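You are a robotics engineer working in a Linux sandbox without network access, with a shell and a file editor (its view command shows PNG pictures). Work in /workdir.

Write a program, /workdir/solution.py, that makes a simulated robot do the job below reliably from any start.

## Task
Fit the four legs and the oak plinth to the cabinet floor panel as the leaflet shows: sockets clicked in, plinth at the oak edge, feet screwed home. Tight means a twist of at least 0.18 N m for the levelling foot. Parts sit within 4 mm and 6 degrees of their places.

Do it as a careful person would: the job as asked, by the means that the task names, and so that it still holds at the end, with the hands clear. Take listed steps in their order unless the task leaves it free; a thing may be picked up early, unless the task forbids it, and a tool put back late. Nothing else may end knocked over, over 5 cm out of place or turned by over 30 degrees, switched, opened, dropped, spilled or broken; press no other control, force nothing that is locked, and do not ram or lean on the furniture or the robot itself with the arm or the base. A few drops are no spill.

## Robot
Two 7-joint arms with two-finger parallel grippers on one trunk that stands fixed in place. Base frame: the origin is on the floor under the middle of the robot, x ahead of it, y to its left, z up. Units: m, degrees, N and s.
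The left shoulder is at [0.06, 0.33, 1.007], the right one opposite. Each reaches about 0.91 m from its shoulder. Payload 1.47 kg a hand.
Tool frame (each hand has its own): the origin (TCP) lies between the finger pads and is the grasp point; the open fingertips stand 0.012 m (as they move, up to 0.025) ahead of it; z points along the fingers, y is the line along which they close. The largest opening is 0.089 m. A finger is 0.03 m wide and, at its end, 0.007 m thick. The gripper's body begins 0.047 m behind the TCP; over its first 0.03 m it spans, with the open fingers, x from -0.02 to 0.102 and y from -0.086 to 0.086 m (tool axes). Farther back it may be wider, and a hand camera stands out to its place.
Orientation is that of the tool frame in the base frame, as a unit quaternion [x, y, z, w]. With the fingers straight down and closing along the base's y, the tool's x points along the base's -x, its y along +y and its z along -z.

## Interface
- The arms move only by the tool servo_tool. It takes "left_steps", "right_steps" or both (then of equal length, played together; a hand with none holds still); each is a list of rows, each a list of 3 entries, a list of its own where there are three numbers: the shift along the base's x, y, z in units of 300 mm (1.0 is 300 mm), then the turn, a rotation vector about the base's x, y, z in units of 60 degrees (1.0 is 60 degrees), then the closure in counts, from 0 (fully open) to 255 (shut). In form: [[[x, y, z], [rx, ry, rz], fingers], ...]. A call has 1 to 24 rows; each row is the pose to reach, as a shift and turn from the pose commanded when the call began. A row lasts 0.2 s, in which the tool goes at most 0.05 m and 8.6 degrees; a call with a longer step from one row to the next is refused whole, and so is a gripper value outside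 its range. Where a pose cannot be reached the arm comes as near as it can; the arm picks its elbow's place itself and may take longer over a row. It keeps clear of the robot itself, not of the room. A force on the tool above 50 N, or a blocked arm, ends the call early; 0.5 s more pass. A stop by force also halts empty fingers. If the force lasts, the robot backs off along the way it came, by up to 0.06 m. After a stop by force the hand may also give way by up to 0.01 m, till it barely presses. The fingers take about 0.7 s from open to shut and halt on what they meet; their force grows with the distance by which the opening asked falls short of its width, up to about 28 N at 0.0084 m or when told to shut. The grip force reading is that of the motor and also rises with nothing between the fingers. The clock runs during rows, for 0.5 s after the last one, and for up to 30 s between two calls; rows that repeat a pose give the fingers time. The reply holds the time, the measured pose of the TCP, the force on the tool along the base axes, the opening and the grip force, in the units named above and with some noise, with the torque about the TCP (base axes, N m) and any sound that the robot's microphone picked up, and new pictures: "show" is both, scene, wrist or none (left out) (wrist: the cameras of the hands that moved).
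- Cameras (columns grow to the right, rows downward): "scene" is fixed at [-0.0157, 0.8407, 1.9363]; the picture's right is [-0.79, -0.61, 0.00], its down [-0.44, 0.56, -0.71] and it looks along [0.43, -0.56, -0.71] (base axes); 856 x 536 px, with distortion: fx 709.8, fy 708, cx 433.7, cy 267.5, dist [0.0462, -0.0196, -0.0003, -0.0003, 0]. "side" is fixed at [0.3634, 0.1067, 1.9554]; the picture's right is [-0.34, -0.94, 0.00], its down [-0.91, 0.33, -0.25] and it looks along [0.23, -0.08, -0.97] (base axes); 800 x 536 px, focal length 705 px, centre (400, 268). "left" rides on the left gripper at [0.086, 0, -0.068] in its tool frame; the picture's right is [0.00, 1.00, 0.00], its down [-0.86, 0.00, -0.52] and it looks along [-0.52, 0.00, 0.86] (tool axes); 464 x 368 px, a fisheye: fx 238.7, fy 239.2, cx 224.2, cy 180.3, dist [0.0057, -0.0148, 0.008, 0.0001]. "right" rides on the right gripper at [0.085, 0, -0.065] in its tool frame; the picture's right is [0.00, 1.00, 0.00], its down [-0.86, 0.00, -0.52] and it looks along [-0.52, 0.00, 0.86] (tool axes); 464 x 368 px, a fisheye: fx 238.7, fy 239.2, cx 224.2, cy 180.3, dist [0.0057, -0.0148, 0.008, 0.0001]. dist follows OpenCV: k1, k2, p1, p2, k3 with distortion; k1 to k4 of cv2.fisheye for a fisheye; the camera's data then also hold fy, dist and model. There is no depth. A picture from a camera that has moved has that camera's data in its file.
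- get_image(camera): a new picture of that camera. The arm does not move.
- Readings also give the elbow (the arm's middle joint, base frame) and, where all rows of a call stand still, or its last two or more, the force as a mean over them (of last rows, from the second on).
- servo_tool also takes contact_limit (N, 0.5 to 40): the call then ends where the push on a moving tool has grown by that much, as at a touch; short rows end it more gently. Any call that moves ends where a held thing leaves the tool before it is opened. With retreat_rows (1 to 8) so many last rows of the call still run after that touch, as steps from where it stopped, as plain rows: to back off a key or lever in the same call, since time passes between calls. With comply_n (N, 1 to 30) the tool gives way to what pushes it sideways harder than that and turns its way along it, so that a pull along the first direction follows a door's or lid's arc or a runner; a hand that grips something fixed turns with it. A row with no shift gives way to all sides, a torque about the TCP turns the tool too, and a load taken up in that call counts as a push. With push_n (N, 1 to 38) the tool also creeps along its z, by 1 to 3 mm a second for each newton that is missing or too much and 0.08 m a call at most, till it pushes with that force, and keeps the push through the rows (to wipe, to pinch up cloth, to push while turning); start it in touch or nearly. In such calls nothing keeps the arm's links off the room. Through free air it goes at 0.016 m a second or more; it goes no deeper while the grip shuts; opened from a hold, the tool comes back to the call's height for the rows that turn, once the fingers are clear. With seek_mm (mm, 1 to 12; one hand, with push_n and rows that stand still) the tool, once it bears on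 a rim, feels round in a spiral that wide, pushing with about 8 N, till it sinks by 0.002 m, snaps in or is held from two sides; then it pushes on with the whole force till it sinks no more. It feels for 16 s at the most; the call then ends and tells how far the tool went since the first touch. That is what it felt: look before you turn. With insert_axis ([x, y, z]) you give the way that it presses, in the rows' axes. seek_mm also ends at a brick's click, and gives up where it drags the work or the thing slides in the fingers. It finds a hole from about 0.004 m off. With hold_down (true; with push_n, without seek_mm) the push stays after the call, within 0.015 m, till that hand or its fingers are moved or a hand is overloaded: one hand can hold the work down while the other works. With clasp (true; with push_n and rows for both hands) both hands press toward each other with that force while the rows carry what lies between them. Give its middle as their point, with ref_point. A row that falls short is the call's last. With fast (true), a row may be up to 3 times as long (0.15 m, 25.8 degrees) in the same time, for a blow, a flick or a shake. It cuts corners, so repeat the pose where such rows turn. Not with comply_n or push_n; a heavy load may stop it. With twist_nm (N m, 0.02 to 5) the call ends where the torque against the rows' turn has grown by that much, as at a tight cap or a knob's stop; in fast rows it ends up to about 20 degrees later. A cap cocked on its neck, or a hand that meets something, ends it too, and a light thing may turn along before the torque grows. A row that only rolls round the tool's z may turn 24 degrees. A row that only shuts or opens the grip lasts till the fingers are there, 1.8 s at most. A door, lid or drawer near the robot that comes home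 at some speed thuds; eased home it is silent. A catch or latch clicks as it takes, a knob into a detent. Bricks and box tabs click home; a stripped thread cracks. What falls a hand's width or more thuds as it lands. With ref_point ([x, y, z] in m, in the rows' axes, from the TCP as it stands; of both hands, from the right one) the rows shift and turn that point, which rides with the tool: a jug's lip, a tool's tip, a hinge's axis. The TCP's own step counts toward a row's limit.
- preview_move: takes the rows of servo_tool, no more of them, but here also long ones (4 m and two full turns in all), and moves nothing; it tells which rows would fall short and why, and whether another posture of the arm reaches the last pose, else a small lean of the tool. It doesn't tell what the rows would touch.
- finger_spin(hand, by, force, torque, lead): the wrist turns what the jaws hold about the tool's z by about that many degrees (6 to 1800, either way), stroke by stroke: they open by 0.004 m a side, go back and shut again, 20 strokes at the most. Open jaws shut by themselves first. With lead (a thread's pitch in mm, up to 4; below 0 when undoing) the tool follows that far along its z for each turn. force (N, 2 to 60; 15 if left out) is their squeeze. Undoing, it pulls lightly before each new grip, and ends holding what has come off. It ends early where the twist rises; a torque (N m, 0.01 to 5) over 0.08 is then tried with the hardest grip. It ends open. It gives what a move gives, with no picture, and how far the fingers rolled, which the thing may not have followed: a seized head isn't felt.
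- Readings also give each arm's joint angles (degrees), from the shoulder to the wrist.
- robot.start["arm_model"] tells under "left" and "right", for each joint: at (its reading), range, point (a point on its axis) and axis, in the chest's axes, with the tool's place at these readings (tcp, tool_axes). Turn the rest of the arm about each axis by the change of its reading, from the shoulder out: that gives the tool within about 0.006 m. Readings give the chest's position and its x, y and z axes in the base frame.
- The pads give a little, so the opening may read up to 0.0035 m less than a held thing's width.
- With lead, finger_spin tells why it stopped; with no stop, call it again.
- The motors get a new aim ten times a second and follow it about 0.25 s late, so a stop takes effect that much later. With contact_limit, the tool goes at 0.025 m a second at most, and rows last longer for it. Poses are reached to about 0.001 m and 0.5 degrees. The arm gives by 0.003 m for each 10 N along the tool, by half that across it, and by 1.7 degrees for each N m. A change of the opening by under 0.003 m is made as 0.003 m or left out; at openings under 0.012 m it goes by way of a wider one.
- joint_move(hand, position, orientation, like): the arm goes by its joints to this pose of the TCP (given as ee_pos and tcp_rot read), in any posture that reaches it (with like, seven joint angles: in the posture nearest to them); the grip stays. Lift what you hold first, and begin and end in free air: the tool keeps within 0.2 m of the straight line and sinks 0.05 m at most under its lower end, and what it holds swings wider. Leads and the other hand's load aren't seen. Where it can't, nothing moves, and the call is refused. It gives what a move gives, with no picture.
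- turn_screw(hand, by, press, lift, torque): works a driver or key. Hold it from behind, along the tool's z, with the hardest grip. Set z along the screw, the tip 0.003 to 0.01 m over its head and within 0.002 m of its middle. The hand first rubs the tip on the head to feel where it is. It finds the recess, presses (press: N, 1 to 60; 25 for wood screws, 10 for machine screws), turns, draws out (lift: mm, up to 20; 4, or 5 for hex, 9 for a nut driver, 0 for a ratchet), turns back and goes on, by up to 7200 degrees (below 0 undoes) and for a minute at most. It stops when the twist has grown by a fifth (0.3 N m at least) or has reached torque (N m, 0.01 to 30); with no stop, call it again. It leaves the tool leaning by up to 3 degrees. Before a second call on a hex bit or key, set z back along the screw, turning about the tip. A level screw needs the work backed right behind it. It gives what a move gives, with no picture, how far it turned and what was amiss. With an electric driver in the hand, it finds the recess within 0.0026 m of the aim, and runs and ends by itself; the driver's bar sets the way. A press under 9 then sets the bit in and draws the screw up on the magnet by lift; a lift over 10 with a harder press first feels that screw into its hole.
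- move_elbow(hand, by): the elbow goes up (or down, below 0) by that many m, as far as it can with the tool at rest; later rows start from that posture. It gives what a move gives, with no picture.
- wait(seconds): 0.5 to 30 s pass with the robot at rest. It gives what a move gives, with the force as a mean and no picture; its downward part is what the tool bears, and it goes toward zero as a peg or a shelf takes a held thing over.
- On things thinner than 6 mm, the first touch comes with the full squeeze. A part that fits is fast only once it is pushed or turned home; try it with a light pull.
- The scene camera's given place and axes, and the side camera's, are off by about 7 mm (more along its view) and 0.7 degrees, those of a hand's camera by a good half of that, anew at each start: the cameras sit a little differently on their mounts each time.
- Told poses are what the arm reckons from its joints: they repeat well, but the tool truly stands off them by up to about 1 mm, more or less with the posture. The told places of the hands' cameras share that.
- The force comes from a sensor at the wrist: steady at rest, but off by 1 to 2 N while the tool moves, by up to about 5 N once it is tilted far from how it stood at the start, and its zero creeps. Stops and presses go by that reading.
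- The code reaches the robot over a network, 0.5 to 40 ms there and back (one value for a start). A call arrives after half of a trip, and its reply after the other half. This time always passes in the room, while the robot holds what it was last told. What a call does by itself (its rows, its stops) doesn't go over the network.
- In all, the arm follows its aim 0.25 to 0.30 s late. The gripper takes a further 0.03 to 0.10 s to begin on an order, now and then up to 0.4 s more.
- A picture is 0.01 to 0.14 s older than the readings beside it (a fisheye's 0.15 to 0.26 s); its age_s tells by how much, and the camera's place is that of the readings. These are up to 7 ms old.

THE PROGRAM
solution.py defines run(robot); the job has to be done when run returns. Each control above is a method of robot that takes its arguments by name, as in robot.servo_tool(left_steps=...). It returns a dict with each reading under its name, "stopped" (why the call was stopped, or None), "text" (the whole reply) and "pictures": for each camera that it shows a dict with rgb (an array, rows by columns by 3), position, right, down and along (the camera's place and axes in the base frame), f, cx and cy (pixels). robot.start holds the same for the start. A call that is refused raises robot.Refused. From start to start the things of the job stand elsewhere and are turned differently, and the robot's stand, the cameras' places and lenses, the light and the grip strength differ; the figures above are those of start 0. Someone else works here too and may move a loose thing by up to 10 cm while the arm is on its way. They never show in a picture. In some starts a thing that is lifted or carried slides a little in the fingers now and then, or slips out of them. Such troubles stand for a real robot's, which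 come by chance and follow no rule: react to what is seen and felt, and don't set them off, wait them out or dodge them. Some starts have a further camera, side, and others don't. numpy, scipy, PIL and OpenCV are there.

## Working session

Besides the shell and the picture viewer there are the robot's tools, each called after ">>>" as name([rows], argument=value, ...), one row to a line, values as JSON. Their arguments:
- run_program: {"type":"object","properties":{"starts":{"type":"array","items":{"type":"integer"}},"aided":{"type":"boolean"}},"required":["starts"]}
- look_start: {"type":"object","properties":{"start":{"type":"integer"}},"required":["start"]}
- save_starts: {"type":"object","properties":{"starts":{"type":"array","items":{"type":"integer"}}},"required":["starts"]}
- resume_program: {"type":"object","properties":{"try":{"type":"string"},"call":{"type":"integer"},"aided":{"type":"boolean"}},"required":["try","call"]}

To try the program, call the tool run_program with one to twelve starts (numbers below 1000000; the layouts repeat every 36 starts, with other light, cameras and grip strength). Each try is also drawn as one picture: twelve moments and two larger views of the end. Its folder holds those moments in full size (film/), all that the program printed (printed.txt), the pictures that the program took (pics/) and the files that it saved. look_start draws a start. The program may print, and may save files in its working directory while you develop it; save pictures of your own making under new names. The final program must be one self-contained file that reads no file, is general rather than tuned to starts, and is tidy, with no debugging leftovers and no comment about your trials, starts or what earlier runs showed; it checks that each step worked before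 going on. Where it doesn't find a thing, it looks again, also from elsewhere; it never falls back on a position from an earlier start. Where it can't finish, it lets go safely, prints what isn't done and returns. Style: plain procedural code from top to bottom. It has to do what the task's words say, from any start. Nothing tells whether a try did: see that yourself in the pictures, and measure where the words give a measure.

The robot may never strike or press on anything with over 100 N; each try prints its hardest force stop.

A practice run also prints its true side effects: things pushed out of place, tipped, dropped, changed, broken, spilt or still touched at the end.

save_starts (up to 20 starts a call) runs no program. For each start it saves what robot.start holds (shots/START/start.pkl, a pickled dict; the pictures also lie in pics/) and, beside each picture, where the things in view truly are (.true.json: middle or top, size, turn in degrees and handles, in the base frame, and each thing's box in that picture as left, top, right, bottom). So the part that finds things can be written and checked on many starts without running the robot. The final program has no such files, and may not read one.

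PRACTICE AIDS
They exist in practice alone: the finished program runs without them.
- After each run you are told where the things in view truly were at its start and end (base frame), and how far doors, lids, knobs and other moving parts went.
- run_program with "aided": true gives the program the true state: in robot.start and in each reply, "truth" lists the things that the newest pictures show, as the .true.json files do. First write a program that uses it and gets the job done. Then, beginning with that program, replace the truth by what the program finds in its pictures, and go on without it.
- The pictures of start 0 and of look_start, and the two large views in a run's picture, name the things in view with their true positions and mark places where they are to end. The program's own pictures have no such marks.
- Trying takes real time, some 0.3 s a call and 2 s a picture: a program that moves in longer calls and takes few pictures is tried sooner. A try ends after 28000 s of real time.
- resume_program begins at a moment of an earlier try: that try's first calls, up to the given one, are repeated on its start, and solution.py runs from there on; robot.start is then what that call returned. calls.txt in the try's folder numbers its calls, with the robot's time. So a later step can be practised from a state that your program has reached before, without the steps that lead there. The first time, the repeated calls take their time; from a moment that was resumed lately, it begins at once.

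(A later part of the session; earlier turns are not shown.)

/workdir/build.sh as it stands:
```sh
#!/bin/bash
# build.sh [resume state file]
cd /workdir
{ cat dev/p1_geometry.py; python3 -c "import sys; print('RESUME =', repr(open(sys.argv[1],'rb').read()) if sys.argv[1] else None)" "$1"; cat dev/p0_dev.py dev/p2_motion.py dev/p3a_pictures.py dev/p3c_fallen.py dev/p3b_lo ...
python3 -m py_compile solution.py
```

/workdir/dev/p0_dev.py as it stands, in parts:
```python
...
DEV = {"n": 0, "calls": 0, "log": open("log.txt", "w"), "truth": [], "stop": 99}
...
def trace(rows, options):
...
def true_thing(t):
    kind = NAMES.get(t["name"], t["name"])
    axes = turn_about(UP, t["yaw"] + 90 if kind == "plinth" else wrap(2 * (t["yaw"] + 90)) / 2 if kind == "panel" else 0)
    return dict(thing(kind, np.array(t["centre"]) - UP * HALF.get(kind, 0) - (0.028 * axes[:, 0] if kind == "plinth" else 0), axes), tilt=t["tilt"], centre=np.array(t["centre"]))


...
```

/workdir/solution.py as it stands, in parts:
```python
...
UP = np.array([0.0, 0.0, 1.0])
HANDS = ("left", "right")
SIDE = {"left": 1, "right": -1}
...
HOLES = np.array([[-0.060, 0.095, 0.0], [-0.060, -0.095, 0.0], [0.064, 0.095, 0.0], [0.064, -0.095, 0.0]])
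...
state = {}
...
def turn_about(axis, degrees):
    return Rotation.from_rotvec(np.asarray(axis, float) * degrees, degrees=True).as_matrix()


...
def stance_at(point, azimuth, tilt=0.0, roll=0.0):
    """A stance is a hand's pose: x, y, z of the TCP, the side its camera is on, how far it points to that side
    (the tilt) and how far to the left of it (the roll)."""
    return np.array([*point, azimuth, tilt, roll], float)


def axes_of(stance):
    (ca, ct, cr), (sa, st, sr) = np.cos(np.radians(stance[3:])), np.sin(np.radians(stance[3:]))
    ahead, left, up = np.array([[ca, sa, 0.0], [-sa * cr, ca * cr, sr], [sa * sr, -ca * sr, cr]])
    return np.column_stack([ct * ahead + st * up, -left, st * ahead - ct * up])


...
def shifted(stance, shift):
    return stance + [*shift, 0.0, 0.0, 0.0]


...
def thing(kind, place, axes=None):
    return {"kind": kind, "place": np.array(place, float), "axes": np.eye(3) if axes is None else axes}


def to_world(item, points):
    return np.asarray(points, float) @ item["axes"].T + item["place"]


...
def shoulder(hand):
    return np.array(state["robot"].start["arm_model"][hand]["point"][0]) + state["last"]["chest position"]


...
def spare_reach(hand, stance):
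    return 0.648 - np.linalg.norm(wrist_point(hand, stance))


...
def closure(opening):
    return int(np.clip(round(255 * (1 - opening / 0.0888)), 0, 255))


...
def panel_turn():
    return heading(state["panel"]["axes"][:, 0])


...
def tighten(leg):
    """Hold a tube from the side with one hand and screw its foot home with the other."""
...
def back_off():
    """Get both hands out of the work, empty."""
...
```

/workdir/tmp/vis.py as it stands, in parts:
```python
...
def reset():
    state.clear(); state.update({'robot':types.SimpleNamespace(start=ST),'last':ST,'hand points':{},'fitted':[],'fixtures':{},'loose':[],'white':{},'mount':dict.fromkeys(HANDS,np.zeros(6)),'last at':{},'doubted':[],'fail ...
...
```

>>> run_program(starts=[174,175,5021,18734,40277,77310,123456,250003,399118,604951,812346,999001])

```text
start 174: the program ran to its end; ended at 841 s after 448 calls; force stops 0; side effects: none; picture: runs/033_start174/film.png
truly, at the start (base frame, m): cabinet floor panel middle [0.733, -0.074, 0.749], turned -105.0 degrees; leg tube middle [0.58, 0.137, 0.787], turned -81.0 degrees; leg tube middle [0.571, 0.204, 0.787], turned -94.0 degrees; leg tube middle [0.652, 0.349, 0.787], turned -86.0 degrees; leg tube middle [0.553, 0.294, 0.787], turned -113.0 degrees; oak plinth middle [0.715, -0.419, 0.788], turned 0.0 degrees; leg socket middle [0.682, 0.283, 0.766], turned -90.0 degrees; levelling foot middle [0.58, -0.298, 0.757], turned -96.0 degrees; leg socket middle [0.682, 0.197, 0.766], turned -90.0 degrees; levelling foot middle [0.664, -0.321, 0.757], turned -79.0 degrees; leg socket middle [0.768, 0.283, 0.766], turned -90.0 degrees; levelling foot middle [0.754, -0.322, 0.757], turned -106.0 degrees; leg socket middle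 [0.768, 0.197, 0.766], turned -90.0 degrees; levelling foot middle [0.868, -0.34, 0.757], turned -97.0 degrees
truly, at the end (base frame, m): cabinet floor panel middle [0.632, -0.017, 0.749], turned -90.0 degrees; leg tube middle [0.571, -0.111, 0.811], turned 172.0 degrees; leg tube middle [0.695, -0.112, 0.811], turned 162.0 degrees; leg tube middle [0.573, 0.079, 0.811], turned 161.0 degrees; leg tube middle [0.697, 0.078, 0.811], turned 179.0 degrees; oak plinth middle [0.559, -0.015, 0.798], turned -91.0 degrees; leg socket middle [0.571, -0.111, 0.766], turned -82.0 degrees; levelling foot middle [0.571, -0.111, 0.86], turned -165.0 degrees; leg socket middle [0.695, -0.112, 0.766], turned -124.0 degrees; levelling foot middle [0.695, -0.112, 0.86], turned -144.0 degrees; leg socket middle [0.573, 0.079, 0.766], turned -98.0 degrees; levelling foot middle [0.573, 0.079, 0.86], turned -162.0 degrees; leg socket middle [0.697, 0.078, 0.766], turned -47.0 degrees; levelling foot middle [0.697, 0.078, 0.86], turned -137.0 degrees
Foot 1 is tight at 0.34 N m.
Foot 3 is tight at 0.34 N m.
Foot 2 is tight at 0.50 N m.
Foot 4 is tight at 0.47 N m.
All four legs and the plinth are fitted.

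start 175: the program ran to its end; ended at 871 s after 456 calls; force stops 0; side effects: none; picture: runs/033_start175/film.png
truly, at the start (base frame, m): cabinet floor panel middle [0.713, -0.055, 0.749], turned -84.0 degrees; leg tube middle [0.596, 0.168, 0.787], turned -92.0 degrees; leg tube middle [0.578, 0.23, 0.787], turned -89.0 degrees; leg tube middle [0.58, 0.291, 0.787], turned -82.0 degrees; leg tube middle [0.642, 0.389, 0.787], turned -74.0 degrees; oak plinth middle [0.715, -0.419, 0.788], turned 0.0 degrees; leg socket middle [0.682, 0.283, 0.766], turned -90.0 degrees; levelling foot middle [0.558, -0.311, 0.757], turned -90.0 degrees; leg socket middle [0.682, 0.197, 0.766], turned -90.0 degrees; levelling foot middle [0.661, -0.278, 0.757], turned -87.0 degrees; leg socket middle [0.768, 0.283, 0.766], turned -90.0 degrees; levelling foot middle [0.761, -0.306, 0.757], turned -79.0 degrees; leg socket middle [0.768, 0.197, 0.766], turned -90.0 degrees; levelling foot middle [0.899, -0.287, 0.757], turned -50.0 degrees
truly, at the end (base frame, m): cabinet floor panel middle [0.632, -0.016, 0.749], turned -90.0 degrees; leg tube middle [0.695, -0.111, 0.811], turned 123.0 degrees; leg tube middle [0.571, -0.111, 0.811], turned 144.0 degrees; leg tube middle [0.696, 0.079, 0.811], turned 164.0 degrees; leg tube middle [0.572, 0.079, 0.811], turned 175.0 degrees; oak plinth middle [0.556, -0.016, 0.798], turned -90.0 degrees; leg socket middle [0.572, 0.079, 0.766], turned -122.0 degrees; levelling foot middle [0.571, -0.111, 0.86], turned -148.0 degrees; leg socket middle [0.696, 0.079, 0.766], turned -107.0 degrees; levelling foot middle [0.695, -0.111, 0.86], turned -154.0 degrees; leg socket middle [0.696, -0.111, 0.766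], turned -75.0 degrees; levelling foot middle [0.572, 0.079, 0.86], turned -110.0 degrees; leg socket middle [0.572, -0.111, 0.766], turned -125.0 degrees; levelling foot middle [0.696, 0.079, 0.86], turned -123.0 degrees
Foot 1 is tight at 0.33 N m.
Foot 3 is tight at 0.34 N m.
Foot 2 is tight at 0.53 N m.
Foot 4 is tight at 0.58 N m.
All four legs and the plinth are fitted.

start 5021: the program ran to its end; ended at 846 s after 451 calls; force stops 0; side effects: none; picture: runs/033_start5021/film.png
truly, at the start (base frame, m): cabinet floor panel middle [0.693, -0.048, 0.749], turned -88.0 degrees; leg tube middle [0.545, 0.178, 0.787], turned -91.0 degrees; leg tube middle [0.578, 0.236, 0.787], turned -86.0 degrees; leg tube middle [0.575, 0.292, 0.787], turned -73.0 degrees; leg tube middle [0.574, 0.36, 0.787], turned -103.0 degrees; oak plinth middle [0.715, -0.419, 0.788], turned 0.0 degrees; leg socket middle [0.682, 0.283, 0.766], turned -90.0 degrees; levelling foot middle [0.582, -0.288, 0.757], turned -89.0 degrees; leg socket middle [0.682, 0.197, 0.766], turned -90.0 degrees; levelling foot middle [0.661, -0.332, 0.757], turned -87.0 degrees; leg socket middle [0.768, 0.283, 0.766], turned -90.0 degrees; levelling foot middle [0.735, -0.29, 0.757], turned -95.0 degrees; leg socket middle [0.768, 0.197, 0.766], turned -90.0 degrees; levelling foot middle [0.894, -0.201, 0.757], turned -73.0 degrees
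truly, at the end (base frame, m): cabinet floor panel middle [0.633, -0.016, 0.749], turned -90.0 degrees; leg tube middle [0.696, -0.111, 0.811], turned 166.0 degrees; leg tube middle [0.572, -0.11, 0.811], turned 159.0 degrees; leg tube middle [0.574, 0.08, 0.811], turned -127.0 degrees; leg tube middle [0.697, 0.079, 0.811], turned 152.0 degrees; oak plinth middle [0.558, -0.015, 0.798], turned -90.0 degrees; leg socket middle [0.573, 0.08, 0.766], turned -117.0 degrees; levelling foot middle [0.696, -0.111, 0.86], turned -141.0 degrees; leg socket middle [0.696, -0.111, 0.766], turned -147.0 degrees; levelling foot middle [0.572, -0.11, 0.86], turned -148.0 degrees; leg socket middle [0.572, -0.11, 0.766], turned -129.0 degrees; levelling foot middle [0.574, 0.08, 0.86], turned -140.0 degrees; leg socket middle [0.697, 0.079, 0.766], turned -104.0 degrees; levelling foot middle [0.697, 0.079, 0.86], turned -88.0 degrees
Foot 1 is tight at 0.34 N m.
Foot 3 is tight at 0.37 N m.
Foot 2 is tight at 0.33 N m.
Foot 4 is tight at 0.33 N m.
All four legs and the plinth are fitted.

start 18734: the program ran to its end; ended at 865 s after 472 calls; force stops 0; side effects: none; picture: runs/033_start18734/film.png
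truly, at the start (base frame, m): cabinet floor panel middle [0.67, -0.068, 0.749], turned -93.0 degrees; leg tube middle [0.564, 0.123, 0.787], turned -110.0 degrees; leg tube middle [0.588, 0.214, 0.787], turned -81.0 degrees; leg tube middle [0.597, 0.274, 0.787], turned -68.0 degrees; leg tube middle [0.59, 0.345, 0.787], turned -80.0 degrees; oak plinth middle [0.715, -0.419, 0.788], turned 0.0 degrees; leg socket middle [0.682, 0.283, 0.766], turned -90.0 degrees; levelling foot middle [0.583, -0.314, 0.757], turned -87.0 degrees; leg socket middle [0.682, 0.197, 0.766], turned -90.0 degrees; levelling foot middle [0.664, -0.295, 0.757], turned -75.0 degrees; leg socket middle [0.768, 0.283, 0.766], turned -90.0 degrees; levelling foot middle [0.75, -0.303, 0.757], turned -112.0 degrees; leg socket middle [0.768, 0.197, 0.766], turned -90.0 degrees; levelling foot middle [0.853, -0.316, 0.757], turned -122.0 degrees
truly, at the end (base frame, m): cabinet floor panel middle [0.63, -0.017, 0.749], turned -90.0 degrees; leg tube middle [0.57, -0.111, 0.811], turned 130.0 degrees; leg tube middle [0.693, -0.112, 0.811], turned 162.0 degrees; leg tube middle [0.572, 0.079, 0.811], turned -115.0 degrees; leg tube middle [0.695, 0.078, 0.811], turned 153.0 degrees; oak plinth middle [0.556, -0.016, 0.798], turned -91.0 degrees; leg socket middle [0.57, -0.111, 0.766], turned -126.0 degrees; levelling foot middle [0.57, -0.111, 0.86], turned -164.0 degrees; leg socket middle [0.571, 0.079, 0.766], turned -103.0 degrees; levelling foot middle [0.693, -0.112, 0.86], turned -147.0 degrees; leg socket middle [0.695, 0.077, 0.766], turned -109.0 degrees; levelling foot middle [0.572, 0.079, 0.86], turned -129.0 degrees; leg socket middle [0.694, -0.113, 0.766], turned -73.0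 degrees; levelling foot middle [0.695, 0.078, 0.86], turned 168.0 degrees
the foot is not seen where it was; looking again
Foot 1 is tight at 0.59 N m.
Foot 3 is tight at 0.38 N m.
Foot 2 is tight at 0.54 N m.
Foot 4 is tight at 0.52 N m.
All four legs and the plinth are fitted.

start 40277: the program ran to its end; ended at 834 s after 449 calls; force stops 0; side effects: none; picture: runs/033_start40277/film.png
truly, at the start (base frame, m): cabinet floor panel middle [0.734, -0.082, 0.749], turned -81.0 degrees; leg tube middle [0.626, 0.12, 0.787], turned -99.0 degrees; leg tube middle [0.616, 0.219, 0.787], turned -89.0 degrees; leg tube middle [0.553, 0.268, 0.787], turned -89.0 degrees; leg tube middle [0.704, 0.376, 0.787], turned -96.0 degrees; oak plinth middle [0.715, -0.419, 0.788], turned 0.0 degrees; leg socket middle [0.682, 0.283, 0.766], turned -90.0 degrees; levelling foot middle [0.565, -0.34, 0.757], turned -87.0 degrees; leg socket middle [0.682, 0.197, 0.766], turned -90.0 degrees; levelling foot middle [0.644, -0.333, 0.757], turned -86.0 degrees; leg socket middle [0.768, 0.283, 0.766], turned -90.0 degrees; levelling foot middle [0.73, -0.308, 0.757], turned -67.0 degrees; leg socket middle [0.768, 0.197, 0.766], turned -90.0 degrees; levelling foot middle [0.88, -0.329, 0.757], turned -63.0 degrees
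truly, at the end (base frame, m): cabinet floor panel middle [0.632, -0.016, 0.749], turned -90.0 degrees; leg tube middle [0.571, -0.111, 0.811], turned 123.0 degrees; leg tube middle [0.573, 0.08, 0.811], turned 153.0 degrees; leg tube middle [0.696, -0.111, 0.811], turned 130.0 degrees; leg tube middle [0.697, 0.079, 0.811], turned 144.0 degrees; oak plinth middle [0.558, -0.015, 0.798], turned -90.0 degrees; leg socket middle [0.573, 0.08, 0.766], turned -113.0 degrees; levelling foot middle [0.571, -0.111, 0.86], turned -164.0 degrees; leg socket middle [0.696, -0.111, 0.766], turned 163.0 degrees; levelling foot middle [0.696, -0.111, 0.86], turned -163.0 degrees; leg socket middle [0.572, -0.11, 0.766], turned -166.0 degrees; levelling foot middle [0.573, 0.08, 0.86], turned -123.0 degrees; leg socket middle [0.697, 0.079, 0.766], turned -111.0 degrees; levelling foot middle [0.697, 0.079, 0.86], turned -107.0 degrees
Foot 1 is tight at 0.53 N m.
Foot 3 is tight at 0.34 N m.
Foot 2 is tight at 0.60 N m.
Foot 4 is tight at 0.40 N m.
All four legs and the plinth are fitted.

start 77310: the program ran to its end; ended at 869 s after 461 calls; force stops 0; side effects: none; picture: runs/033_start77310/film.png
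truly, at the start (base frame, m): cabinet floor panel middle [0.745, -0.09, 0.749], turned -93.0 degrees; leg tube middle [0.564, 0.139, 0.787], turned -98.0 degrees; leg tube middle [0.613, 0.173, 0.787], turned -96.0 degrees; leg tube middle [0.604, 0.241, 0.787], turned -74.0 degrees; leg tube middle [0.642, 0.386, 0.787], turned -103.0 degrees; oak plinth middle [0.715, -0.419, 0.788], turned 0.0 degrees; leg socket middle [0.682, 0.283, 0.766], turned -90.0 degrees; levelling foot middle [0.587, -0.326, 0.757], turned -81.0 degrees; leg socket middle [0.682, 0.197, 0.766], turned -90.0 degrees; levelling foot middle [0.668, -0.305, 0.757], turned -94.0 degrees; leg socket middle [0.768, 0.283, 0.766], turned -90.0 degrees; levelling foot middle [0.754, -0.328, 0.757], turned -109.0 degrees; leg socket middle [0.768, 0.197, 0.766], turned -90.0 degrees; levelling foot middle [0.899, -0.318, 0.757], turned -106.0 degrees
truly, at the end (base frame, m): cabinet floor panel middle [0.63, -0.018, 0.749], turned -91.0 degrees; leg tube middle [0.693, -0.114, 0.811], turned 155.0 degrees; leg tube middle [0.569, -0.112, 0.811], turned 175.0 degrees; leg tube middle [0.695, 0.076, 0.811], turned 176.0 degrees; leg tube middle [0.571, 0.078, 0.811], turned 152.0 degrees; oak plinth middle [0.556, -0.017, 0.798], turned -91.0 degrees; leg socket middle [0.569, -0.112, 0.766], turned -123.0 degrees; levelling foot middle [0.571, 0.078, 0.86], turned -114.0 degrees; leg socket middle [0.693, -0.114, 0.766], turned -5.0 degrees; levelling foot middle [0.693, -0.114, 0.86], turned -153.0 degrees; leg socket middle [0.695, 0.076, 0.766], turned -78.0 degrees; levelling foot middle [0.569, -0.112, 0.86], turned -162.0 degrees; leg socket middle [0.571, 0.078, 0.766], turned -103.0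 degrees; levelling foot middle [0.695, 0.076, 0.86], turned 173.0 degrees
Foot 1 is tight at 0.35 N m.
Foot 3 is tight at 0.33 N m.
Foot 2 is tight at 0.33 N m.
Foot 4 is tight at 0.39 N m.
All four legs and the plinth are fitted.

start 123456: the program ran to its end; ended at 765 s after 403 calls; force stops 0; side effects: none; picture: runs/033_start123456/film.png
truly, at the start (base frame, m): cabinet floor panel middle [0.674, -0.08, 0.749], turned -99.0 degrees; leg tube middle [0.664, 0.127, 0.787], turned -107.0 degrees; leg tube middle [0.559, 0.173, 0.787], turned -125.0 degrees; leg tube middle [0.596, 0.243, 0.787], turned -103.0 degrees; leg tube middle [0.584, 0.311, 0.787], turned -97.0 degrees; oak plinth middle [0.715, -0.419, 0.788], turned 0.0 degrees; leg socket middle [0.682, 0.283, 0.766], turned -90.0 degrees; levelling foot middle [0.588, -0.341, 0.757], turned -92.0 degrees; leg socket middle [0.682, 0.197, 0.766], turned -90.0 degrees; levelling foot middle [0.661, -0.317, 0.757], turned -83.0 degrees; leg socket middle [0.768, 0.283, 0.766], turned -90.0 degrees; levelling foot middle [0.742, -0.342, 0.757], turned -89.0 degrees; leg socket middle [0.768, 0.197, 0.766], turned -90.0 degrees; levelling foot middle [0.895, -0.313, 0.757], turned -60.0 degrees
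truly, at the end (base frame, m): cabinet floor panel middle [0.639, -0.022, 0.749], turned -94.0 degrees; leg tube middle [0.696, -0.121, 0.811], turned 144.0 degrees; leg tube middle [0.572, -0.111, 0.811], turned 137.0 degrees; leg tube middle [0.711, 0.068, 0.811], turned 151.0 degrees; leg tube middle [0.587, 0.078, 0.811], turned -157.0 degrees; oak plinth middle [0.565, -0.016, 0.798], turned -94.0 degrees; leg socket middle [0.586, 0.078, 0.766], turned -113.0 degrees; levelling foot middle [0.696, -0.121, 0.86], turned -133.0 degrees; leg socket middle [0.71, 0.068, 0.766], turned -58.0 degrees; levelling foot middle [0.572, -0.111, 0.86], turned -119.0 degrees; leg socket middle [0.572, -0.112, 0.766], turned -127.0 degrees; levelling foot middle [0.587, 0.078, 0.86], turned -117.0 degrees; leg socket middle [0.696, -0.121, 0.766], turned -73.0 degrees; levelling foot middle [0.711, 0.068, 0.86], turned -114.0 degrees; leaflet middle [0.97, -0.012, 0.873], turned -80.0 degrees
the hand met something on its way to the tube; looking again
the left hand fell short of its way; looking again
the left hand fell short of its way; looking again
the left hand fell short of its way; looking again
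the left hand fell short of its way; looking again
the left hand fell short of its way; looking again
the left hand fell short of its way; looking again
the left hand fell short of its way; looking again
the left hand fell short of its way
Not done: 4 x foot still to be screwed home.

start 250003: the program ran to its end; ended at 837 s after 441 calls; force stops 0; side effects: none; picture: runs/033_start250003/film.png
truly, at the start (base frame, m): cabinet floor panel middle [0.682, -0.091, 0.749], turned -82.0 degrees; leg tube middle [0.624, 0.127, 0.787], turned -68.0 degrees; leg tube middle [0.593, 0.186, 0.787], turned -102.0 degrees; leg tube middle [0.581, 0.256, 0.787], turned -95.0 degrees; leg tube middle [0.604, 0.39, 0.787], turned -86.0 degrees; oak plinth middle [0.715, -0.419, 0.788], turned 0.0 degrees; leg socket middle [0.682, 0.283, 0.766], turned -90.0 degrees; levelling foot middle [0.577, -0.313, 0.757], turned -97.0 degrees; leg socket middle [0.682, 0.197, 0.766], turned -90.0 degrees; levelling foot middle [0.669, -0.311, 0.757], turned -104.0 degrees; leg socket middle [0.768, 0.283, 0.766], turned -90.0 degrees; levelling foot middle [0.752, -0.3, 0.757], turned -89.0 degrees; leg socket middle [0.768, 0.197, 0.766], turned -90.0 degrees; levelling foot middle [0.914, -0.291, 0.757], turned -86.0 degrees
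truly, at the end (base frame, m): cabinet floor panel middle [0.631, -0.017, 0.749], turned -90.0 degrees; leg tube middle [0.57, -0.112, 0.811], turned 126.0 degrees; leg tube middle [0.694, -0.112, 0.811], turned 136.0 degrees; leg tube middle [0.695, 0.078, 0.811], turned 172.0 degrees; leg tube middle [0.57, 0.078, 0.811], turned 122.0 degrees; oak plinth middle [0.555, -0.017, 0.798], turned -90.0 degrees; leg socket middle [0.695, 0.078, 0.766], turned -121.0 degrees; levelling foot middle [0.694, -0.112, 0.86], turned -163.0 degrees; leg socket middle [0.571, 0.078, 0.766], turned -117.0 degrees; levelling foot middle [0.57, -0.112, 0.86], turned -180.0 degrees; leg socket middle [0.694, -0.112, 0.766], turned -80.0 degrees; levelling foot middle [0.57, 0.078, 0.86], turned -150.0 degrees; leg socket middle [0.57, -0.112, 0.766], turned -130.0 degrees; levelling foot middle [0.695, 0.078, 0.86], turned -104.0 degrees
Foot 1 is tight at 0.37 N m.
Foot 3 is tight at 0.47 N m.
Foot 2 is tight at 0.66 N m.
Foot 4 is tight at 0.39 N m.
All four legs and the plinth are fitted.

start 399118: the program ran to its end; ended at 859 s after 469 calls; force stops 0; side effects: none; picture: runs/033_start399118/film.png
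truly, at the start (base frame, m): cabinet floor panel middle [0.693, -0.089, 0.749], turned -89.0 degrees; leg tube middle [0.608, 0.097, 0.787], turned -103.0 degrees; leg tube middle [0.596, 0.191, 0.787], turned -104.0 degrees; leg tube middle [0.61, 0.249, 0.787], turned -92.0 degrees; leg tube middle [0.613, 0.363, 0.787], turned -102.0 degrees; oak plinth middle [0.715, -0.419, 0.788], turned 0.0 degrees; leg socket middle [0.682, 0.283, 0.766], turned -90.0 degrees; levelling foot middle [0.569, -0.328, 0.757], turned -84.0 degrees; leg socket middle [0.682, 0.197, 0.766], turned -90.0 degrees; levelling foot middle [0.659, -0.322, 0.757], turned -94.0 degrees; leg socket middle [0.768, 0.283, 0.766], turned -90.0 degrees; levelling foot middle [0.764, -0.338, 0.757], turned -97.0 degrees; leg socket middle [0.768, 0.197, 0.766], turned -90.0 degrees; levelling foot middle [0.866, -0.305, 0.757], turned -108.0 degrees
truly, at the end (base frame, m): cabinet floor panel middle [0.63, -0.017, 0.749], turned -91.0 degrees; leg tube middle [0.693, -0.112, 0.811], turned 149.0 degrees; leg tube middle [0.569, -0.111, 0.811], turned 125.0 degrees; leg tube middle [0.571, 0.079, 0.811], turned 110.0 degrees; leg tube middle [0.696, 0.078, 0.811], turned 136.0 degrees; oak plinth middle [0.555, -0.015, 0.798], turned -91.0 degrees; leg socket middle [0.571, 0.079, 0.766], turned -120.0 degrees; levelling foot middle [0.693, -0.112, 0.86], turned -143.0 degrees; leg socket middle [0.695, 0.077, 0.766], turned -105.0 degrees; levelling foot middle [0.569, -0.111, 0.86], turned -172.0 degrees; leg socket middle [0.569, -0.111, 0.766], turned -130.0 degrees; levelling foot middle [0.571, 0.079, 0.86], turned -143.0 degrees; leg socket middle [0.693, -0.113, 0.766], turned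 -89.0 degrees; levelling foot middle [0.696, 0.078, 0.86], turned -167.0 degrees
Foot 1 is tight at 0.61 N m.
Foot 3 is tight at 0.37 N m.
Foot 2 is tight at 0.57 N m.
Foot 4 is tight at 0.34 N m.
All four legs and the plinth are fitted.

start 604951: the program ran to its end; ended at 874 s after 454 calls; force stops 0; side effects: none; picture: runs/033_start604951/film.png
truly, at the start (base frame, m): cabinet floor panel middle [0.721, -0.073, 0.749], turned -74.0 degrees; leg tube middle [0.582, 0.143, 0.787], turned -112.0 degrees; leg tube middle [0.555, 0.212, 0.787], turned -117.0 degrees; leg tube middle [0.6, 0.299, 0.787], turned -82.0 degrees; leg tube middle [0.707, 0.382, 0.787], turned -117.0 degrees; oak plinth middle [0.715, -0.419, 0.788], turned 0.0 degrees; leg socket middle [0.682, 0.283, 0.766], turned -90.0 degrees; levelling foot middle [0.583, -0.31, 0.757], turned -116.0 degrees; leg socket middle [0.682, 0.197, 0.766], turned -90.0 degrees; levelling foot middle [0.67, -0.295, 0.757], turned -93.0 degrees; leg socket middle [0.768, 0.283, 0.766], turned -90.0 degrees; levelling foot middle [0.755, -0.328, 0.757], turned -111.0 degrees; leg socket middle [0.768, 0.197, 0.766], turned -90.0 degrees; levelling foot middle [0.837, -0.326, 0.757], turned -86.0 degrees
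truly, at the end (base frame, m): cabinet floor panel middle [0.631, -0.016, 0.749], turned -90.0 degrees; leg tube middle [0.695, -0.111, 0.811], turned 130.0 degrees; leg tube middle [0.571, -0.111, 0.811], turned 77.0 degrees; leg tube middle [0.571, 0.079, 0.811], turned 142.0 degrees; leg tube middle [0.695, 0.079, 0.811], turned 121.0 degrees; oak plinth middle [0.556, -0.016, 0.798], turned -90.0 degrees; leg socket middle [0.571, 0.079, 0.766], turned -134.0 degrees; levelling foot middle [0.571, 0.079, 0.86], turned -166.0 degrees; leg socket middle [0.695, -0.111, 0.766], turned -153.0 degrees; levelling foot middle [0.695, -0.111, 0.86], turned -148.0 degrees; leg socket middle [0.695, 0.079, 0.766], turned -127.0 degrees; levelling foot middle [0.571, -0.111, 0.86], turned -164.0 degrees; leg socket middle [0.571, -0.111, 0.766], turned -104.0 degrees; levelling foot middle [0.695, 0.079, 0.86], turned -126.0 degrees
Foot 1 is tight at 0.41 N m.
Foot 3 is tight at 0.33 N m.
Foot 2 is tight at 0.33 N m.
Foot 4 is tight at 0.35 N m.
All four legs and the plinth are fitted.

start 812346: the program ran to its end; ended at 853 s after 450 calls; force stops 0; side effects: none; picture: runs/033_start812346/film.png
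truly, at the start (base frame, m): cabinet floor panel middle [0.706, -0.088, 0.749], turned -80.0 degrees; leg tube middle [0.572, 0.164, 0.787], turned -114.0 degrees; leg tube middle [0.602, 0.227, 0.787], turned -73.0 degrees; leg tube middle [0.587, 0.287, 0.787], turned -115.0 degrees; leg tube middle [0.716, 0.393, 0.787], turned -90.0 degrees; oak plinth middle [0.715, -0.419, 0.788], turned 0.0 degrees; leg socket middle [0.682, 0.283, 0.766], turned -90.0 degrees; levelling foot middle [0.56, -0.301, 0.757], turned -89.0 degrees; leg socket middle [0.682, 0.197, 0.766], turned -90.0 degrees; levelling foot middle [0.646, -0.318, 0.757], turned -55.0 degrees; leg socket middle [0.768, 0.283, 0.766], turned -90.0 degrees; levelling foot middle [0.728, -0.307, 0.757], turned -87.0 degrees; leg socket middle [0.768, 0.197, 0.766], turned -90.0 degrees; levelling foot middle [0.823, -0.329, 0.757], turned -89.0 degrees
truly, at the end (base frame, m): cabinet floor panel middle [0.631, -0.016, 0.749], turned -90.0 degrees; leg tube middle [0.571, -0.111, 0.811], turned 132.0 degrees; leg tube middle [0.695, -0.111, 0.811], turned 139.0 degrees; leg tube middle [0.696, 0.079, 0.811], turned 140.0 degrees; leg tube middle [0.572, 0.079, 0.811], turned 141.0 degrees; oak plinth middle [0.558, -0.016, 0.798], turned -90.0 degrees; leg socket middle [0.571, 0.079, 0.766], turned -128.0 degrees; levelling foot middle [0.572, 0.079, 0.86], turned -132.0 degrees; leg socket middle [0.695, -0.111, 0.766], turned 142.0 degrees; levelling foot middle [0.695, -0.111, 0.86], turned -115.0 degrees; leg socket middle [0.695, 0.079, 0.766], turned -122.0 degrees; levelling foot middle [0.571, -0.111, 0.86], turned -134.0 degrees; leg socket middle [0.571, -0.111, 0.766], turned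 -130.0 degrees; levelling foot middle [0.696, 0.079, 0.86], turned -133.0 degrees
Foot 1 is tight at 0.33 N m.
Foot 3 is tight at 0.55 N m.
Foot 2 is tight at 0.39 N m.
Foot 4 is tight at 0.44 N m.
All four legs and the plinth are fitted.

start 999001: the program ran to its end; ended at 812 s after 432 calls; force stops 0; side effects: none; picture: runs/033_start999001/film.png
truly, at the start (base frame, m): cabinet floor panel middle [0.663, -0.058, 0.749], turned -88.0 degrees; leg tube middle [0.583, 0.151, 0.787], turned -110.0 degrees; leg tube middle [0.545, 0.224, 0.787], turned -98.0 degrees; leg tube middle [0.587, 0.288, 0.787], turned -75.0 degrees; leg tube middle [0.669, 0.374, 0.787], turned -106.0 degrees; oak plinth middle [0.715, -0.419, 0.788], turned 0.0 degrees; leg socket middle [0.682, 0.283, 0.766], turned -90.0 degrees; levelling foot middle [0.593, -0.287, 0.757], turned -89.0 degrees; leg socket middle [0.682, 0.197, 0.766], turned -90.0 degrees; levelling foot middle [0.672, -0.263, 0.757], turned -116.0 degrees; leg socket middle [0.768, 0.283, 0.766], turned -90.0 degrees; levelling foot middle [0.756, -0.289, 0.757], turned -93.0 degrees; leg socket middle [0.768, 0.197, 0.766], turned -90.0 degrees; levelling foot middle [0.834, -0.293, 0.757], turned -104.0 degrees
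truly, at the end (base frame, m): cabinet floor panel middle [0.631, -0.017, 0.749], turned -91.0 degrees; leg tube middle [0.694, -0.113, 0.811], turned 123.0 degrees; leg tube middle [0.697, 0.077, 0.811], turned 158.0 degrees; leg tube middle [0.573, 0.079, 0.811], turned 158.0 degrees; leg tube middle [0.57, -0.111, 0.811], turned 115.0 degrees; oak plinth middle [0.557, -0.016, 0.798], turned -91.0 degrees; leg socket middle [0.573, 0.079, 0.766], turned -95.0 degrees; levelling foot middle [0.694, -0.113, 0.86], turned -173.0 degrees; leg socket middle [0.697, 0.077, 0.766], turned -105.0 degrees; levelling foot middle [0.573, 0.079, 0.86], turned -167.0 degrees; leg socket middle [0.694, -0.113, 0.766], turned -95.0 degrees; levelling foot middle [0.57, -0.111, 0.86], turned -158.0 degrees; leg socket middle [0.57, -0.111, 0.766], turned -124.0 degrees; levelling foot middle [0.697, 0.077, 0.86], turned -157.0 degrees
Foot 1 is tight at 0.34 N m.
Foot 3 is tight at 0.34 N m.
Foot 2 is tight at 0.36 N m.
Foot 4 is tight at 0.59 N m.
All four legs and the plinth are fitted.
```

View /workdir/runs/033_start123456/film.png

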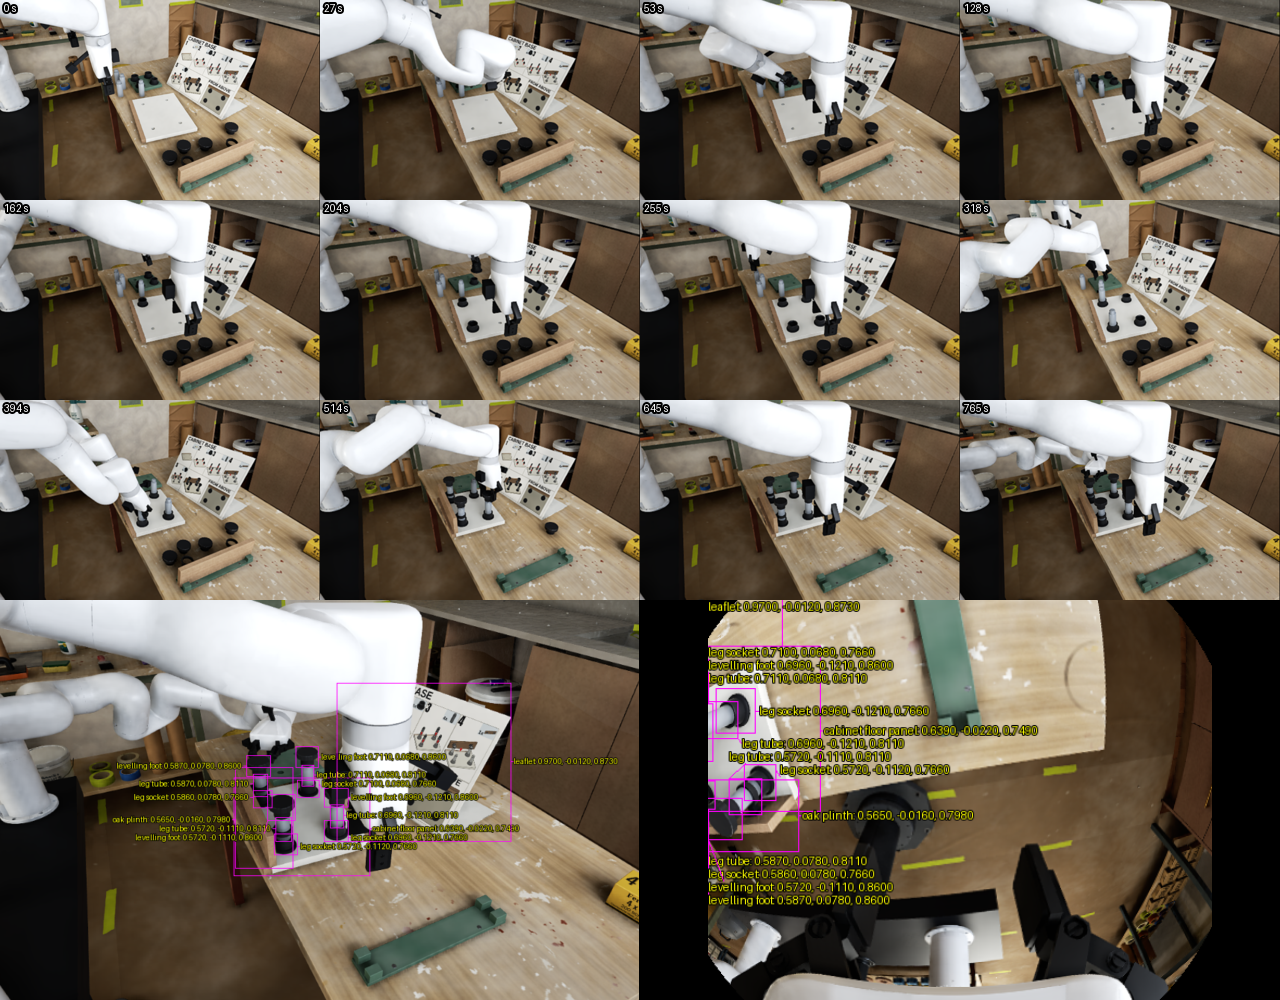

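```bash
cd /workdir && tail -32 runs/033_start123456/calls.txt | tr '\n' ';'; ls runs/033_start123456/pics | tail -2
```

```text
372 697.0 s get_image;373 699.3 s servo_tool;374 701.5 s servo_tool;375 708.8 s servo_tool;376 715.8 s servo_tool;377 722.8 s servo_tool;378 729.7 s servo_tool;379 736.7 s servo_tool;380 737.8 s servo_tool;381 738.9 s wait;382 738.9 s get_image;383 744.8 s servo_tool;384 747.8 s servo_tool;385 750.1 s servo_tool;386 751.3 s servo_tool;387 752.1 s servo_tool;388 752.8 s servo_tool;389 753.6 s servo_tool;390 754.4 s servo_tool;391 755.1 s servo_tool;392 755.9 s servo_tool;393 756.6 s servo_tool;394 757.9 s servo_tool;395 758.6 s servo_tool;396 759.4 s servo_tool;397 760.2 s servo_tool;398 760.9 s servo_tool;399 761.7 s servo_tool;400 762.5 s servo_tool;401 763.2 s servo_tool;402 764.0 s servo_tool;403 764.7 s servo_tool;426_left.json
426_left.png
```

```bash
cd /workdir && cat > dev/x_tight.py <<'EOF'


plain_run = run


def run(robot):
    state.update({"robot": robot, "last": robot.start, "hand points": {}, "fingers": {"left": closure(0.067), "right": closure(0.067)},
                  "held": dict.fromkeys(HANDS), "loose": [], "fixtures": {}, "snapped": False, "last at": {}})
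    state["fitted"] = [(k, l) for k in ("socket", "tube", "foot", "run down") for l in range(4)] + [("plinth", 0)]
    state["table"] = 0.74
    state["last"] = robot.wait(seconds=0.5)
    trace({"left": [], "right": []}, "start")
    T = [true_thing(t) for t in robot.get_image(camera="scene")["truth"]]
    state["panel"] = [t for t in T if t["kind"] == "panel"][0]
    print(shoulder("left"), state["panel"]["place"], panel_turn(), robot.start["arm_model"]["left"]["range"])
    try:
        for leg in DEV["legs"]:
            tighten(leg)
    except Trouble as trouble:
        print(trouble)
        print(state["last"]["text"])
        try:
            back_off()
        except Trouble as trouble:
            print(trouble)
            print([l for l in state["last"]["text"].split("\n") if not l.startswith(("right", "chest"))])
EOF
./build.sh && cat dev/x_tight.py >> solution.py && echo 'DEV["legs"]=[0]' >> solution.py
```

```text
(no output)
```

>>> resume_program(try="033_start123456", call=382, aided=true)

```text
start 123456: the program ran to its end; ended at 755 s after 9 calls; force stops 0; side effects: none; picture: runs/034_start123456/film.png
truly, at the start (base frame, m): cabinet floor panel middle [0.674, -0.08, 0.749], turned -99.0 degrees; leg tube middle [0.664, 0.127, 0.787], turned -107.0 degrees; leg tube middle [0.559, 0.173, 0.787], turned -125.0 degrees; leg tube middle [0.596, 0.243, 0.787], turned -103.0 degrees; leg tube middle [0.584, 0.311, 0.787], turned -97.0 degrees; oak plinth middle [0.715, -0.419, 0.788], turned 0.0 degrees; leg socket middle [0.682, 0.283, 0.766], turned -90.0 degrees; levelling foot middle [0.588, -0.341, 0.757], turned -92.0 degrees; leg socket middle [0.682, 0.197, 0.766], turned -90.0 degrees; levelling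 foot middle [0.661, -0.317, 0.757], turned -83.0 degrees; leg socket middle [0.768, 0.283, 0.766], turned -90.0 degrees; levelling foot middle [0.742, -0.342, 0.757], turned -89.0 degrees; leg socket middle [0.768, 0.197, 0.766], turned -90.0 degrees; levelling foot middle [0.895, -0.313, 0.757], turned -60.0 degrees
truly, at the end (base frame, m): cabinet floor panel middle [0.639, -0.022, 0.749], turned -94.0 degrees; leg tube middle [0.696, -0.121, 0.811], turned 144.0 degrees; leg tube middle [0.572, -0.111, 0.811], turned 137.0 degrees; leg tube middle [0.711, 0.068, 0.811], turned 151.0 degrees; leg tube middle [0.587, 0.078, 0.811], turned -157.0 degrees; oak plinth middle [0.565, -0.016, 0.798], turned -94.0 degrees; leg socket middle [0.586, 0.078, 0.766], turned -113.0 degrees; levelling foot middle [0.696, -0.121, 0.86], turned -133.0 degrees; leg socket middle [0.71, 0.068, 0.766], turned -58.0 degrees; levelling foot middle [0.572, -0.111, 0.86], turned -119.0 degrees; leg socket middle [0.572, -0.112, 0.766], turned -127.0 degrees; levelling foot middle [0.587, 0.078, 0.86], turned -117.0 degrees; leg socket middle [0.696, -0.121, 0.766], turned -73.0 degrees; levelling foot middle [0.711, 0.068, 0.86], turned -114.0 degrees; leaflet middle [0.97, -0.012, 0.873], turned -80.0 degrees
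[0.0601 0.3302 1.007 ] [ 0.639 -0.022  0.758] -4.0 [[-175.0, 175.0], [-116.0, 118.0], [-175.0, 175.0], [-3.0, 181.0], [-175.0, 175.0], [-95.0, 178.0], [-175.0, 175.0]]
the hand met something on its way to the tube
time: 753.0
left_ee_pos: [0.6185, 0.1275, 0.8521]
left_tcp_rot: [-0.339, 0.634, -0.328, -0.613]
left_wrist_force: [-2.3, -0.9, 1.4]
left_ft_torque: [0.16, -0.1, 0.15]
left_grip_width: 0.0436
left_grip_force: 0.0
left_joint angles: [-14.9, 94.3, 59.1, 27.7, 16.5, 112.0, -110.1]
left_elbow: [0.3519, 0.3609, 0.958]
left hand out of reach, approached as far as the arm can: row 2 (row 2: the arm is stretched; short by 0.009 m and 0.0 degrees)
right_ee_pos: [0.5799, -0.43, 1.0068]
right_tcp_rot: [0.995, -0.096, 0.0, -0.002]
right_wrist_force: [0.5, -0.2, -0.6]
right_ft_torque: [0.02, 0.09, 0.01]
right_grip_width: 0.0671
right_grip_force: 0.0
right_joint angles: [-9.8, 10.2, -1.3, 97.8, 0.4, 71.9, -0.2]
right_elbow: [0.1621, -0.3489, 1.2859]
left joints allow a turn about the tool's z of: [70.0, -290.0]
chest position: [0.0001, 0.0002, 1.007]
chest axes: [[1.0, 0.0, 0.0], [0.0, 1.0, 0.0], [0.0, 0.0, 1.0]]
stops so far: 1
the left hand fell short of its way
['time: 754.5', 'left_ee_pos: [0.6191, 0.1286, 0.8522]', 'left_tcp_rot: [-0.339, 0.634, -0.328, -0.613]', 'left_wrist_force: [-2.3, -0.8, 1.3]', 'left_mean force: [-2.28, -0.92, 1.28]', 'left_ft_torque: [0.15, -0.1, 0.16]', 'left_grip_width: 0.0436', 'left_grip_force: 0.0', 'left_joint angles: [-12.4, 96.0, 59.6, 22.1, 16.5, 114.6, -109.3]', 'left_elbow: [0.352, 0.3479, 0.95]', "left joints allow a turn about the tool's z of: [70.0, -290.0]", 'stops so far: 1']
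```

```bash
cd /workdir && cp tmp/solution_v2.py solution.py && cat runs/034_start123456/log.txt | cut -c1-190 && echo ---- && cat > tmp/hold.py <<'EOF'
from vis import *
reset(); state['table']=0.74
for name,pl,turn in (('nominal',[0.631,-0.016],0),('123456',[0.639,-0.022],-4)):
    state['panel']=thing('panel',[*pl,0.758],turn_about(UP,turn))
    for leg in range(4):
        holder=HANDS[leg%2]; point=to_world(state['panel'],HOLES[leg]+UP*0.0685); o=[]
        for az in (130,120,110,100,95,85,75):
            hold=stance_at(point,turn-SIDE[holder]*az,88); al=axes_of(hold)[:,2]; hold=shifted(hold,-0.012*al); back=shifted(hold,-0.05*al)
            o.append('%d: %3.0f/%3.0f'%(az,1000*spare_reach(holder,hold),1000*spare_reach(holder,back)))
        print(name,leg,' | '.join(o))
EOF
cd tmp && python3 hold.py; cd ..; for s in 100 104; do awk '/CHECKPOINT 17/{p=1} p&&/#.* [LR] n=/{print}' runs/025_start$s/log.txt | grep -E " (88|87)\.[0-9] -?0\.[0-9]\]" | awk '{print $3,$5,$6,$7,$8,"q",$(NF-6),$(NF-5),$(NF-4),$(NF-3),$(NF-2),$(NF-1),$NF}' | uniq -w 14 | head -24 | paste - - | cut -c1-170; echo; done
```

```text
  #1 t=739.9 L n=0 [0.5845 0.0768 0.9353 94.3 -0.4 -0.1] F [0.2, -1.0, 0.0] Tz -0.01 w 0.0668 g 0.2 start  ['stops so far: 1'] q 32 23 -8 92 4 65 118
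  #1 t=739.9 R n=0 [0.5799 -0.4301 1.0068 -11.0 -0.0 0.2] F [0.6, -0.2, 0.1] Tz 0.01 w 0.0671 g 0.1 start  ['stops so far: 1'] q -10 10 -1 98 0 72 -0
  #2 t=745.7 L n=23 [0.6082 0.1111 0.9605 -53.6 20.7 0.2] F [-0.4, -0.9, 0.0] Tz 0.03 w 0.0436 g 0.0   ['stops so far: 1'] q 8 12 11 109 14 42 -44
  #3 t=748.7 L n=12 [0.6213 0.1293 0.9487 -124.0 29.7 -0.0] F [-1.1, -0.6, 0.6] Tz 0.01 w 0.0436 g 0.1   ['stops so far: 1'] q -4 37 21 73 15 83 -114
  #4 t=751.0 L n=8 [0.6200 0.1281 0.9287 -124.4 88.1 0.0] F [-2.6, -1.0, 1.3] Tz 0.18 w 0.0436 g 0.0   ['stops so far: 1'] q -14 79 35 38 42 114 -112
  #5 t=751.9 L n=2 [0.6209 0.1296 0.8595 -123.5 87.9 0.2] F [-2.3, -0.7, 2.0] Tz 0.18 w 0.0436 g 0.1   ['stops so far: 1'] q -9 93 36 20 39 118 -113
  #6 t=753.0 L n=4 [0.6185 0.1275 0.8521 -123.7 88.1 0.0] F [-2.3, -0.9, 1.4] Tz 0.15 w 0.0436 g 0.0 cont=5.0  ['left hand out of reach, approached as far as the arm can: row 2 (row 2: the a
  #7 t=753.8 L n=18 [0.6193 0.1286 0.8521 -123.7 88.1 0.0] F [-2.2, -1.0, 1.1] Tz 0.14 w 0.0436 g 0.1   ['left hand out of reach, approached as far as the arm can: row 1 (row 1: the arm is s
  #8 t=754.5 L n=1 [0.6191 0.1286 0.8522 -123.7 88.1 0.0] F [-2.3, -0.8, 1.3] Tz 0.16 w 0.0436 g 0.0   ['stops so far: 1'] q -12 96 60 22 16 115 -109
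----
nominal 0 130:   3/-28 | 120:  46/ 20 | 110:  91/ 71 | 100: 136/124 | 95: 158/150 | 85: 201/202 | 75: 240/252
nominal 1 130:   3/-30 | 120:  45/ 17 | 110:  89/ 67 | 100: 134/119 | 95: 156/145 | 85: 199/198 | 75: 240/248
nominal 2 130: -118/-150 | 120: -75/-101 | 110: -30/-49 | 100:  16/  5 | 95:  38/ 32 | 85:  82/ 84 | 75: 122/135
nominal 3 130: -118/-152 | 120: -76/-104 | 110: -31/-52 | 100:  14/  1 | 95:  37/ 27 | 85:  81/ 81 | 75: 122/132
123456 0 130: -28/-61 | 120:  14/-14 | 110:  58/ 37 | 100: 103/ 89 | 95: 126/115 | 85: 170/168 | 75: 211/219
123456 1 130:  18/-14 | 120:  61/ 35 | 110: 105/ 86 | 100: 150/138 | 95: 172/165 | 85: 215/217 | 75: 254/266
123456 2 130: -149/-183 | 120: -107/-134 | 110: -62/-83 | 100: -16/-30 | 95:   6/ -3 | 85:  51/ 50 | 75:  92/102
123456 3 130: -103/-135 | 120: -60/-86 | 110: -15/-34 | 100:  30/ 19 | 95:  53/ 46 | 85:  96/ 99 | 75: 136/149
L [0.6018 0.1271 0.9291 -119.5 q -19 64 29 64 48 105 -122	L [0.6006 0.1258 0.8584 -119.7 q -17 72 28 59 46 104 -126
L [0.6023 0.1260 0.8293 -119.7 q -16 77 27 54 44 104 -127	L [0.5771 0.0829 0.8272 -119.7 q -14 71 26 67 48 97 -132
L [0.5770 0.0830 0.8271 -119.7 q -14 71 26 67 48 97 -132	L [0.5769 0.0831 0.8272 -119.5 q -14 71 26 67 48 97 -132
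L [0.6009 0.1258 0.9290 -119.6 q -19 64 29 64 49 105 -122	L [0.7008 0.1359 0.9286 -95.1 q -20 62 27 67 62 85 -123
L [0.6995 0.1349 0.8596 -94.5 q -19 69 26 64 61 84 -127	L [0.7000 0.1343 0.8287 -94.5 q -18 74 26 61 60 84 -128
L [0.6962 0.0858 0.8273 -94.6 q -15 73 28 63 62 79 -129	L [0.6959 0.0846 0.8270 -95.0 q -15 73 28 62 61 79 -128
L [0.6957 0.0847 0.8267 -95.2 q -15 73 28 62 61 79 -128	L [0.7001 0.1347 0.9289 -94.6 q -21 62 29 68 61 83 -122
R [0.6037 -0.1716 0.9288 120.3 q -18 65 22 58 51 113 -123	R [0.6034 -0.1711 0.8604 120.4 q -16 74 19 52 50 112 -128
R [0.6026 -0.1711 0.8277 120.4 q -15 78 18 48 49 112 -128	R [0.5779 -0.1277 0.8273 120.4 q -14 70 19 64 50 105 -133
R [0.5783 -0.1278 0.8273 120.1 q -14 70 19 64 50 104 -134	R [0.6031 -0.1712 0.9292 120.3 q -18 65 22 58 51 112 -124
R [0.7014 -0.1788 0.9282 95.6 q -20 63 20 63 65 92 -122	R [0.7020 -0.1786 0.8593 94.9 q -19 71 20 59 63 91 -126
R [0.7018 -0.1780 0.8298 95.5 q -18 76 20 54 62 92 -127	R [0.6973 -0.1288 0.8268 95.5 q -15 74 21 60 64 86 -128

L [0.6035 0.1315 0.9296 -120.4 q -18 65 28 61 48 106 -121	L [0.6024 0.1307 0.8581 -120.3 q -17 74 27 56 45 105 -126
L [0.6037 0.1315 0.8295 -120.2 q -16 78 27 52 44 106 -126	L [0.5779 0.0880 0.8276 -120.2 q -14 71 26 66 47 99 -131
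L [0.5777 0.0881 0.8273 -120.2 q -14 71 26 66 47 98 -131	L [0.5781 0.0881 0.8273 -120.3 q -14 71 26 66 47 98 -131
L [0.6031 0.1313 0.9288 -120.2 q -18 65 28 61 48 106 -122	L [0.7012 0.1389 0.9292 -95.6 q -21 63 29 66 60 85 -122
L [0.7017 0.1389 0.8586 -94.9 q -19 70 26 62 60 85 -126	L [0.6968 0.0896 0.8273 -95.3 q -15 74 27 61 61 80 -128
L [0.6969 0.0898 0.8274 -95.4 q -15 74 27 61 61 80 -128	L [0.6968 0.0897 0.8272 -95.2 q -15 74 27 62 61 80 -128
L [0.7015 0.1382 0.9290 -95.0 q -21 62 29 67 61 85 -122	R [0.6019 -0.1665 0.9292 119.9 q -17 64 19 60 54 113 -125
R [0.6014 -0.1657 0.8594 119.9 q -16 72 18 55 51 111 -128	R [0.5773 -0.1225 0.8266 119.6 q -12 69 17 66 53 104 -135
R [0.5771 -0.1226 0.8275 119.7 q -12 69 17 66 53 104 -135	R [0.5768 -0.1226 0.8275 119.7 q -12 69 17 66 53 104 -135
R [0.6014 -0.1658 0.9289 119.7 q -17 64 19 60 53 112 -124	R [0.7005 -0.1752 0.9296 94.9 q -20 61 20 65 66 91 -123
R [0.7000 -0.1738 0.8586 94.9 q -18 70 17 60 66 92 -127	R [0.6998 -0.1746 0.8294 94.7 q -17 74 17 57 65 92 -128
R [0.6968 -0.1248 0.8277 94.7 q -14 72 19 62 67 86 -130	R [0.6959 -0.1245 0.8266 94.6 q -14 72 19 62 67 86 -130
```

```bash
cd /workdir && ./build.sh && echo 'DEV["stop"]=17' >> solution.py && python3 -m py_compile solution.py && echo built
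```

```text
built
```

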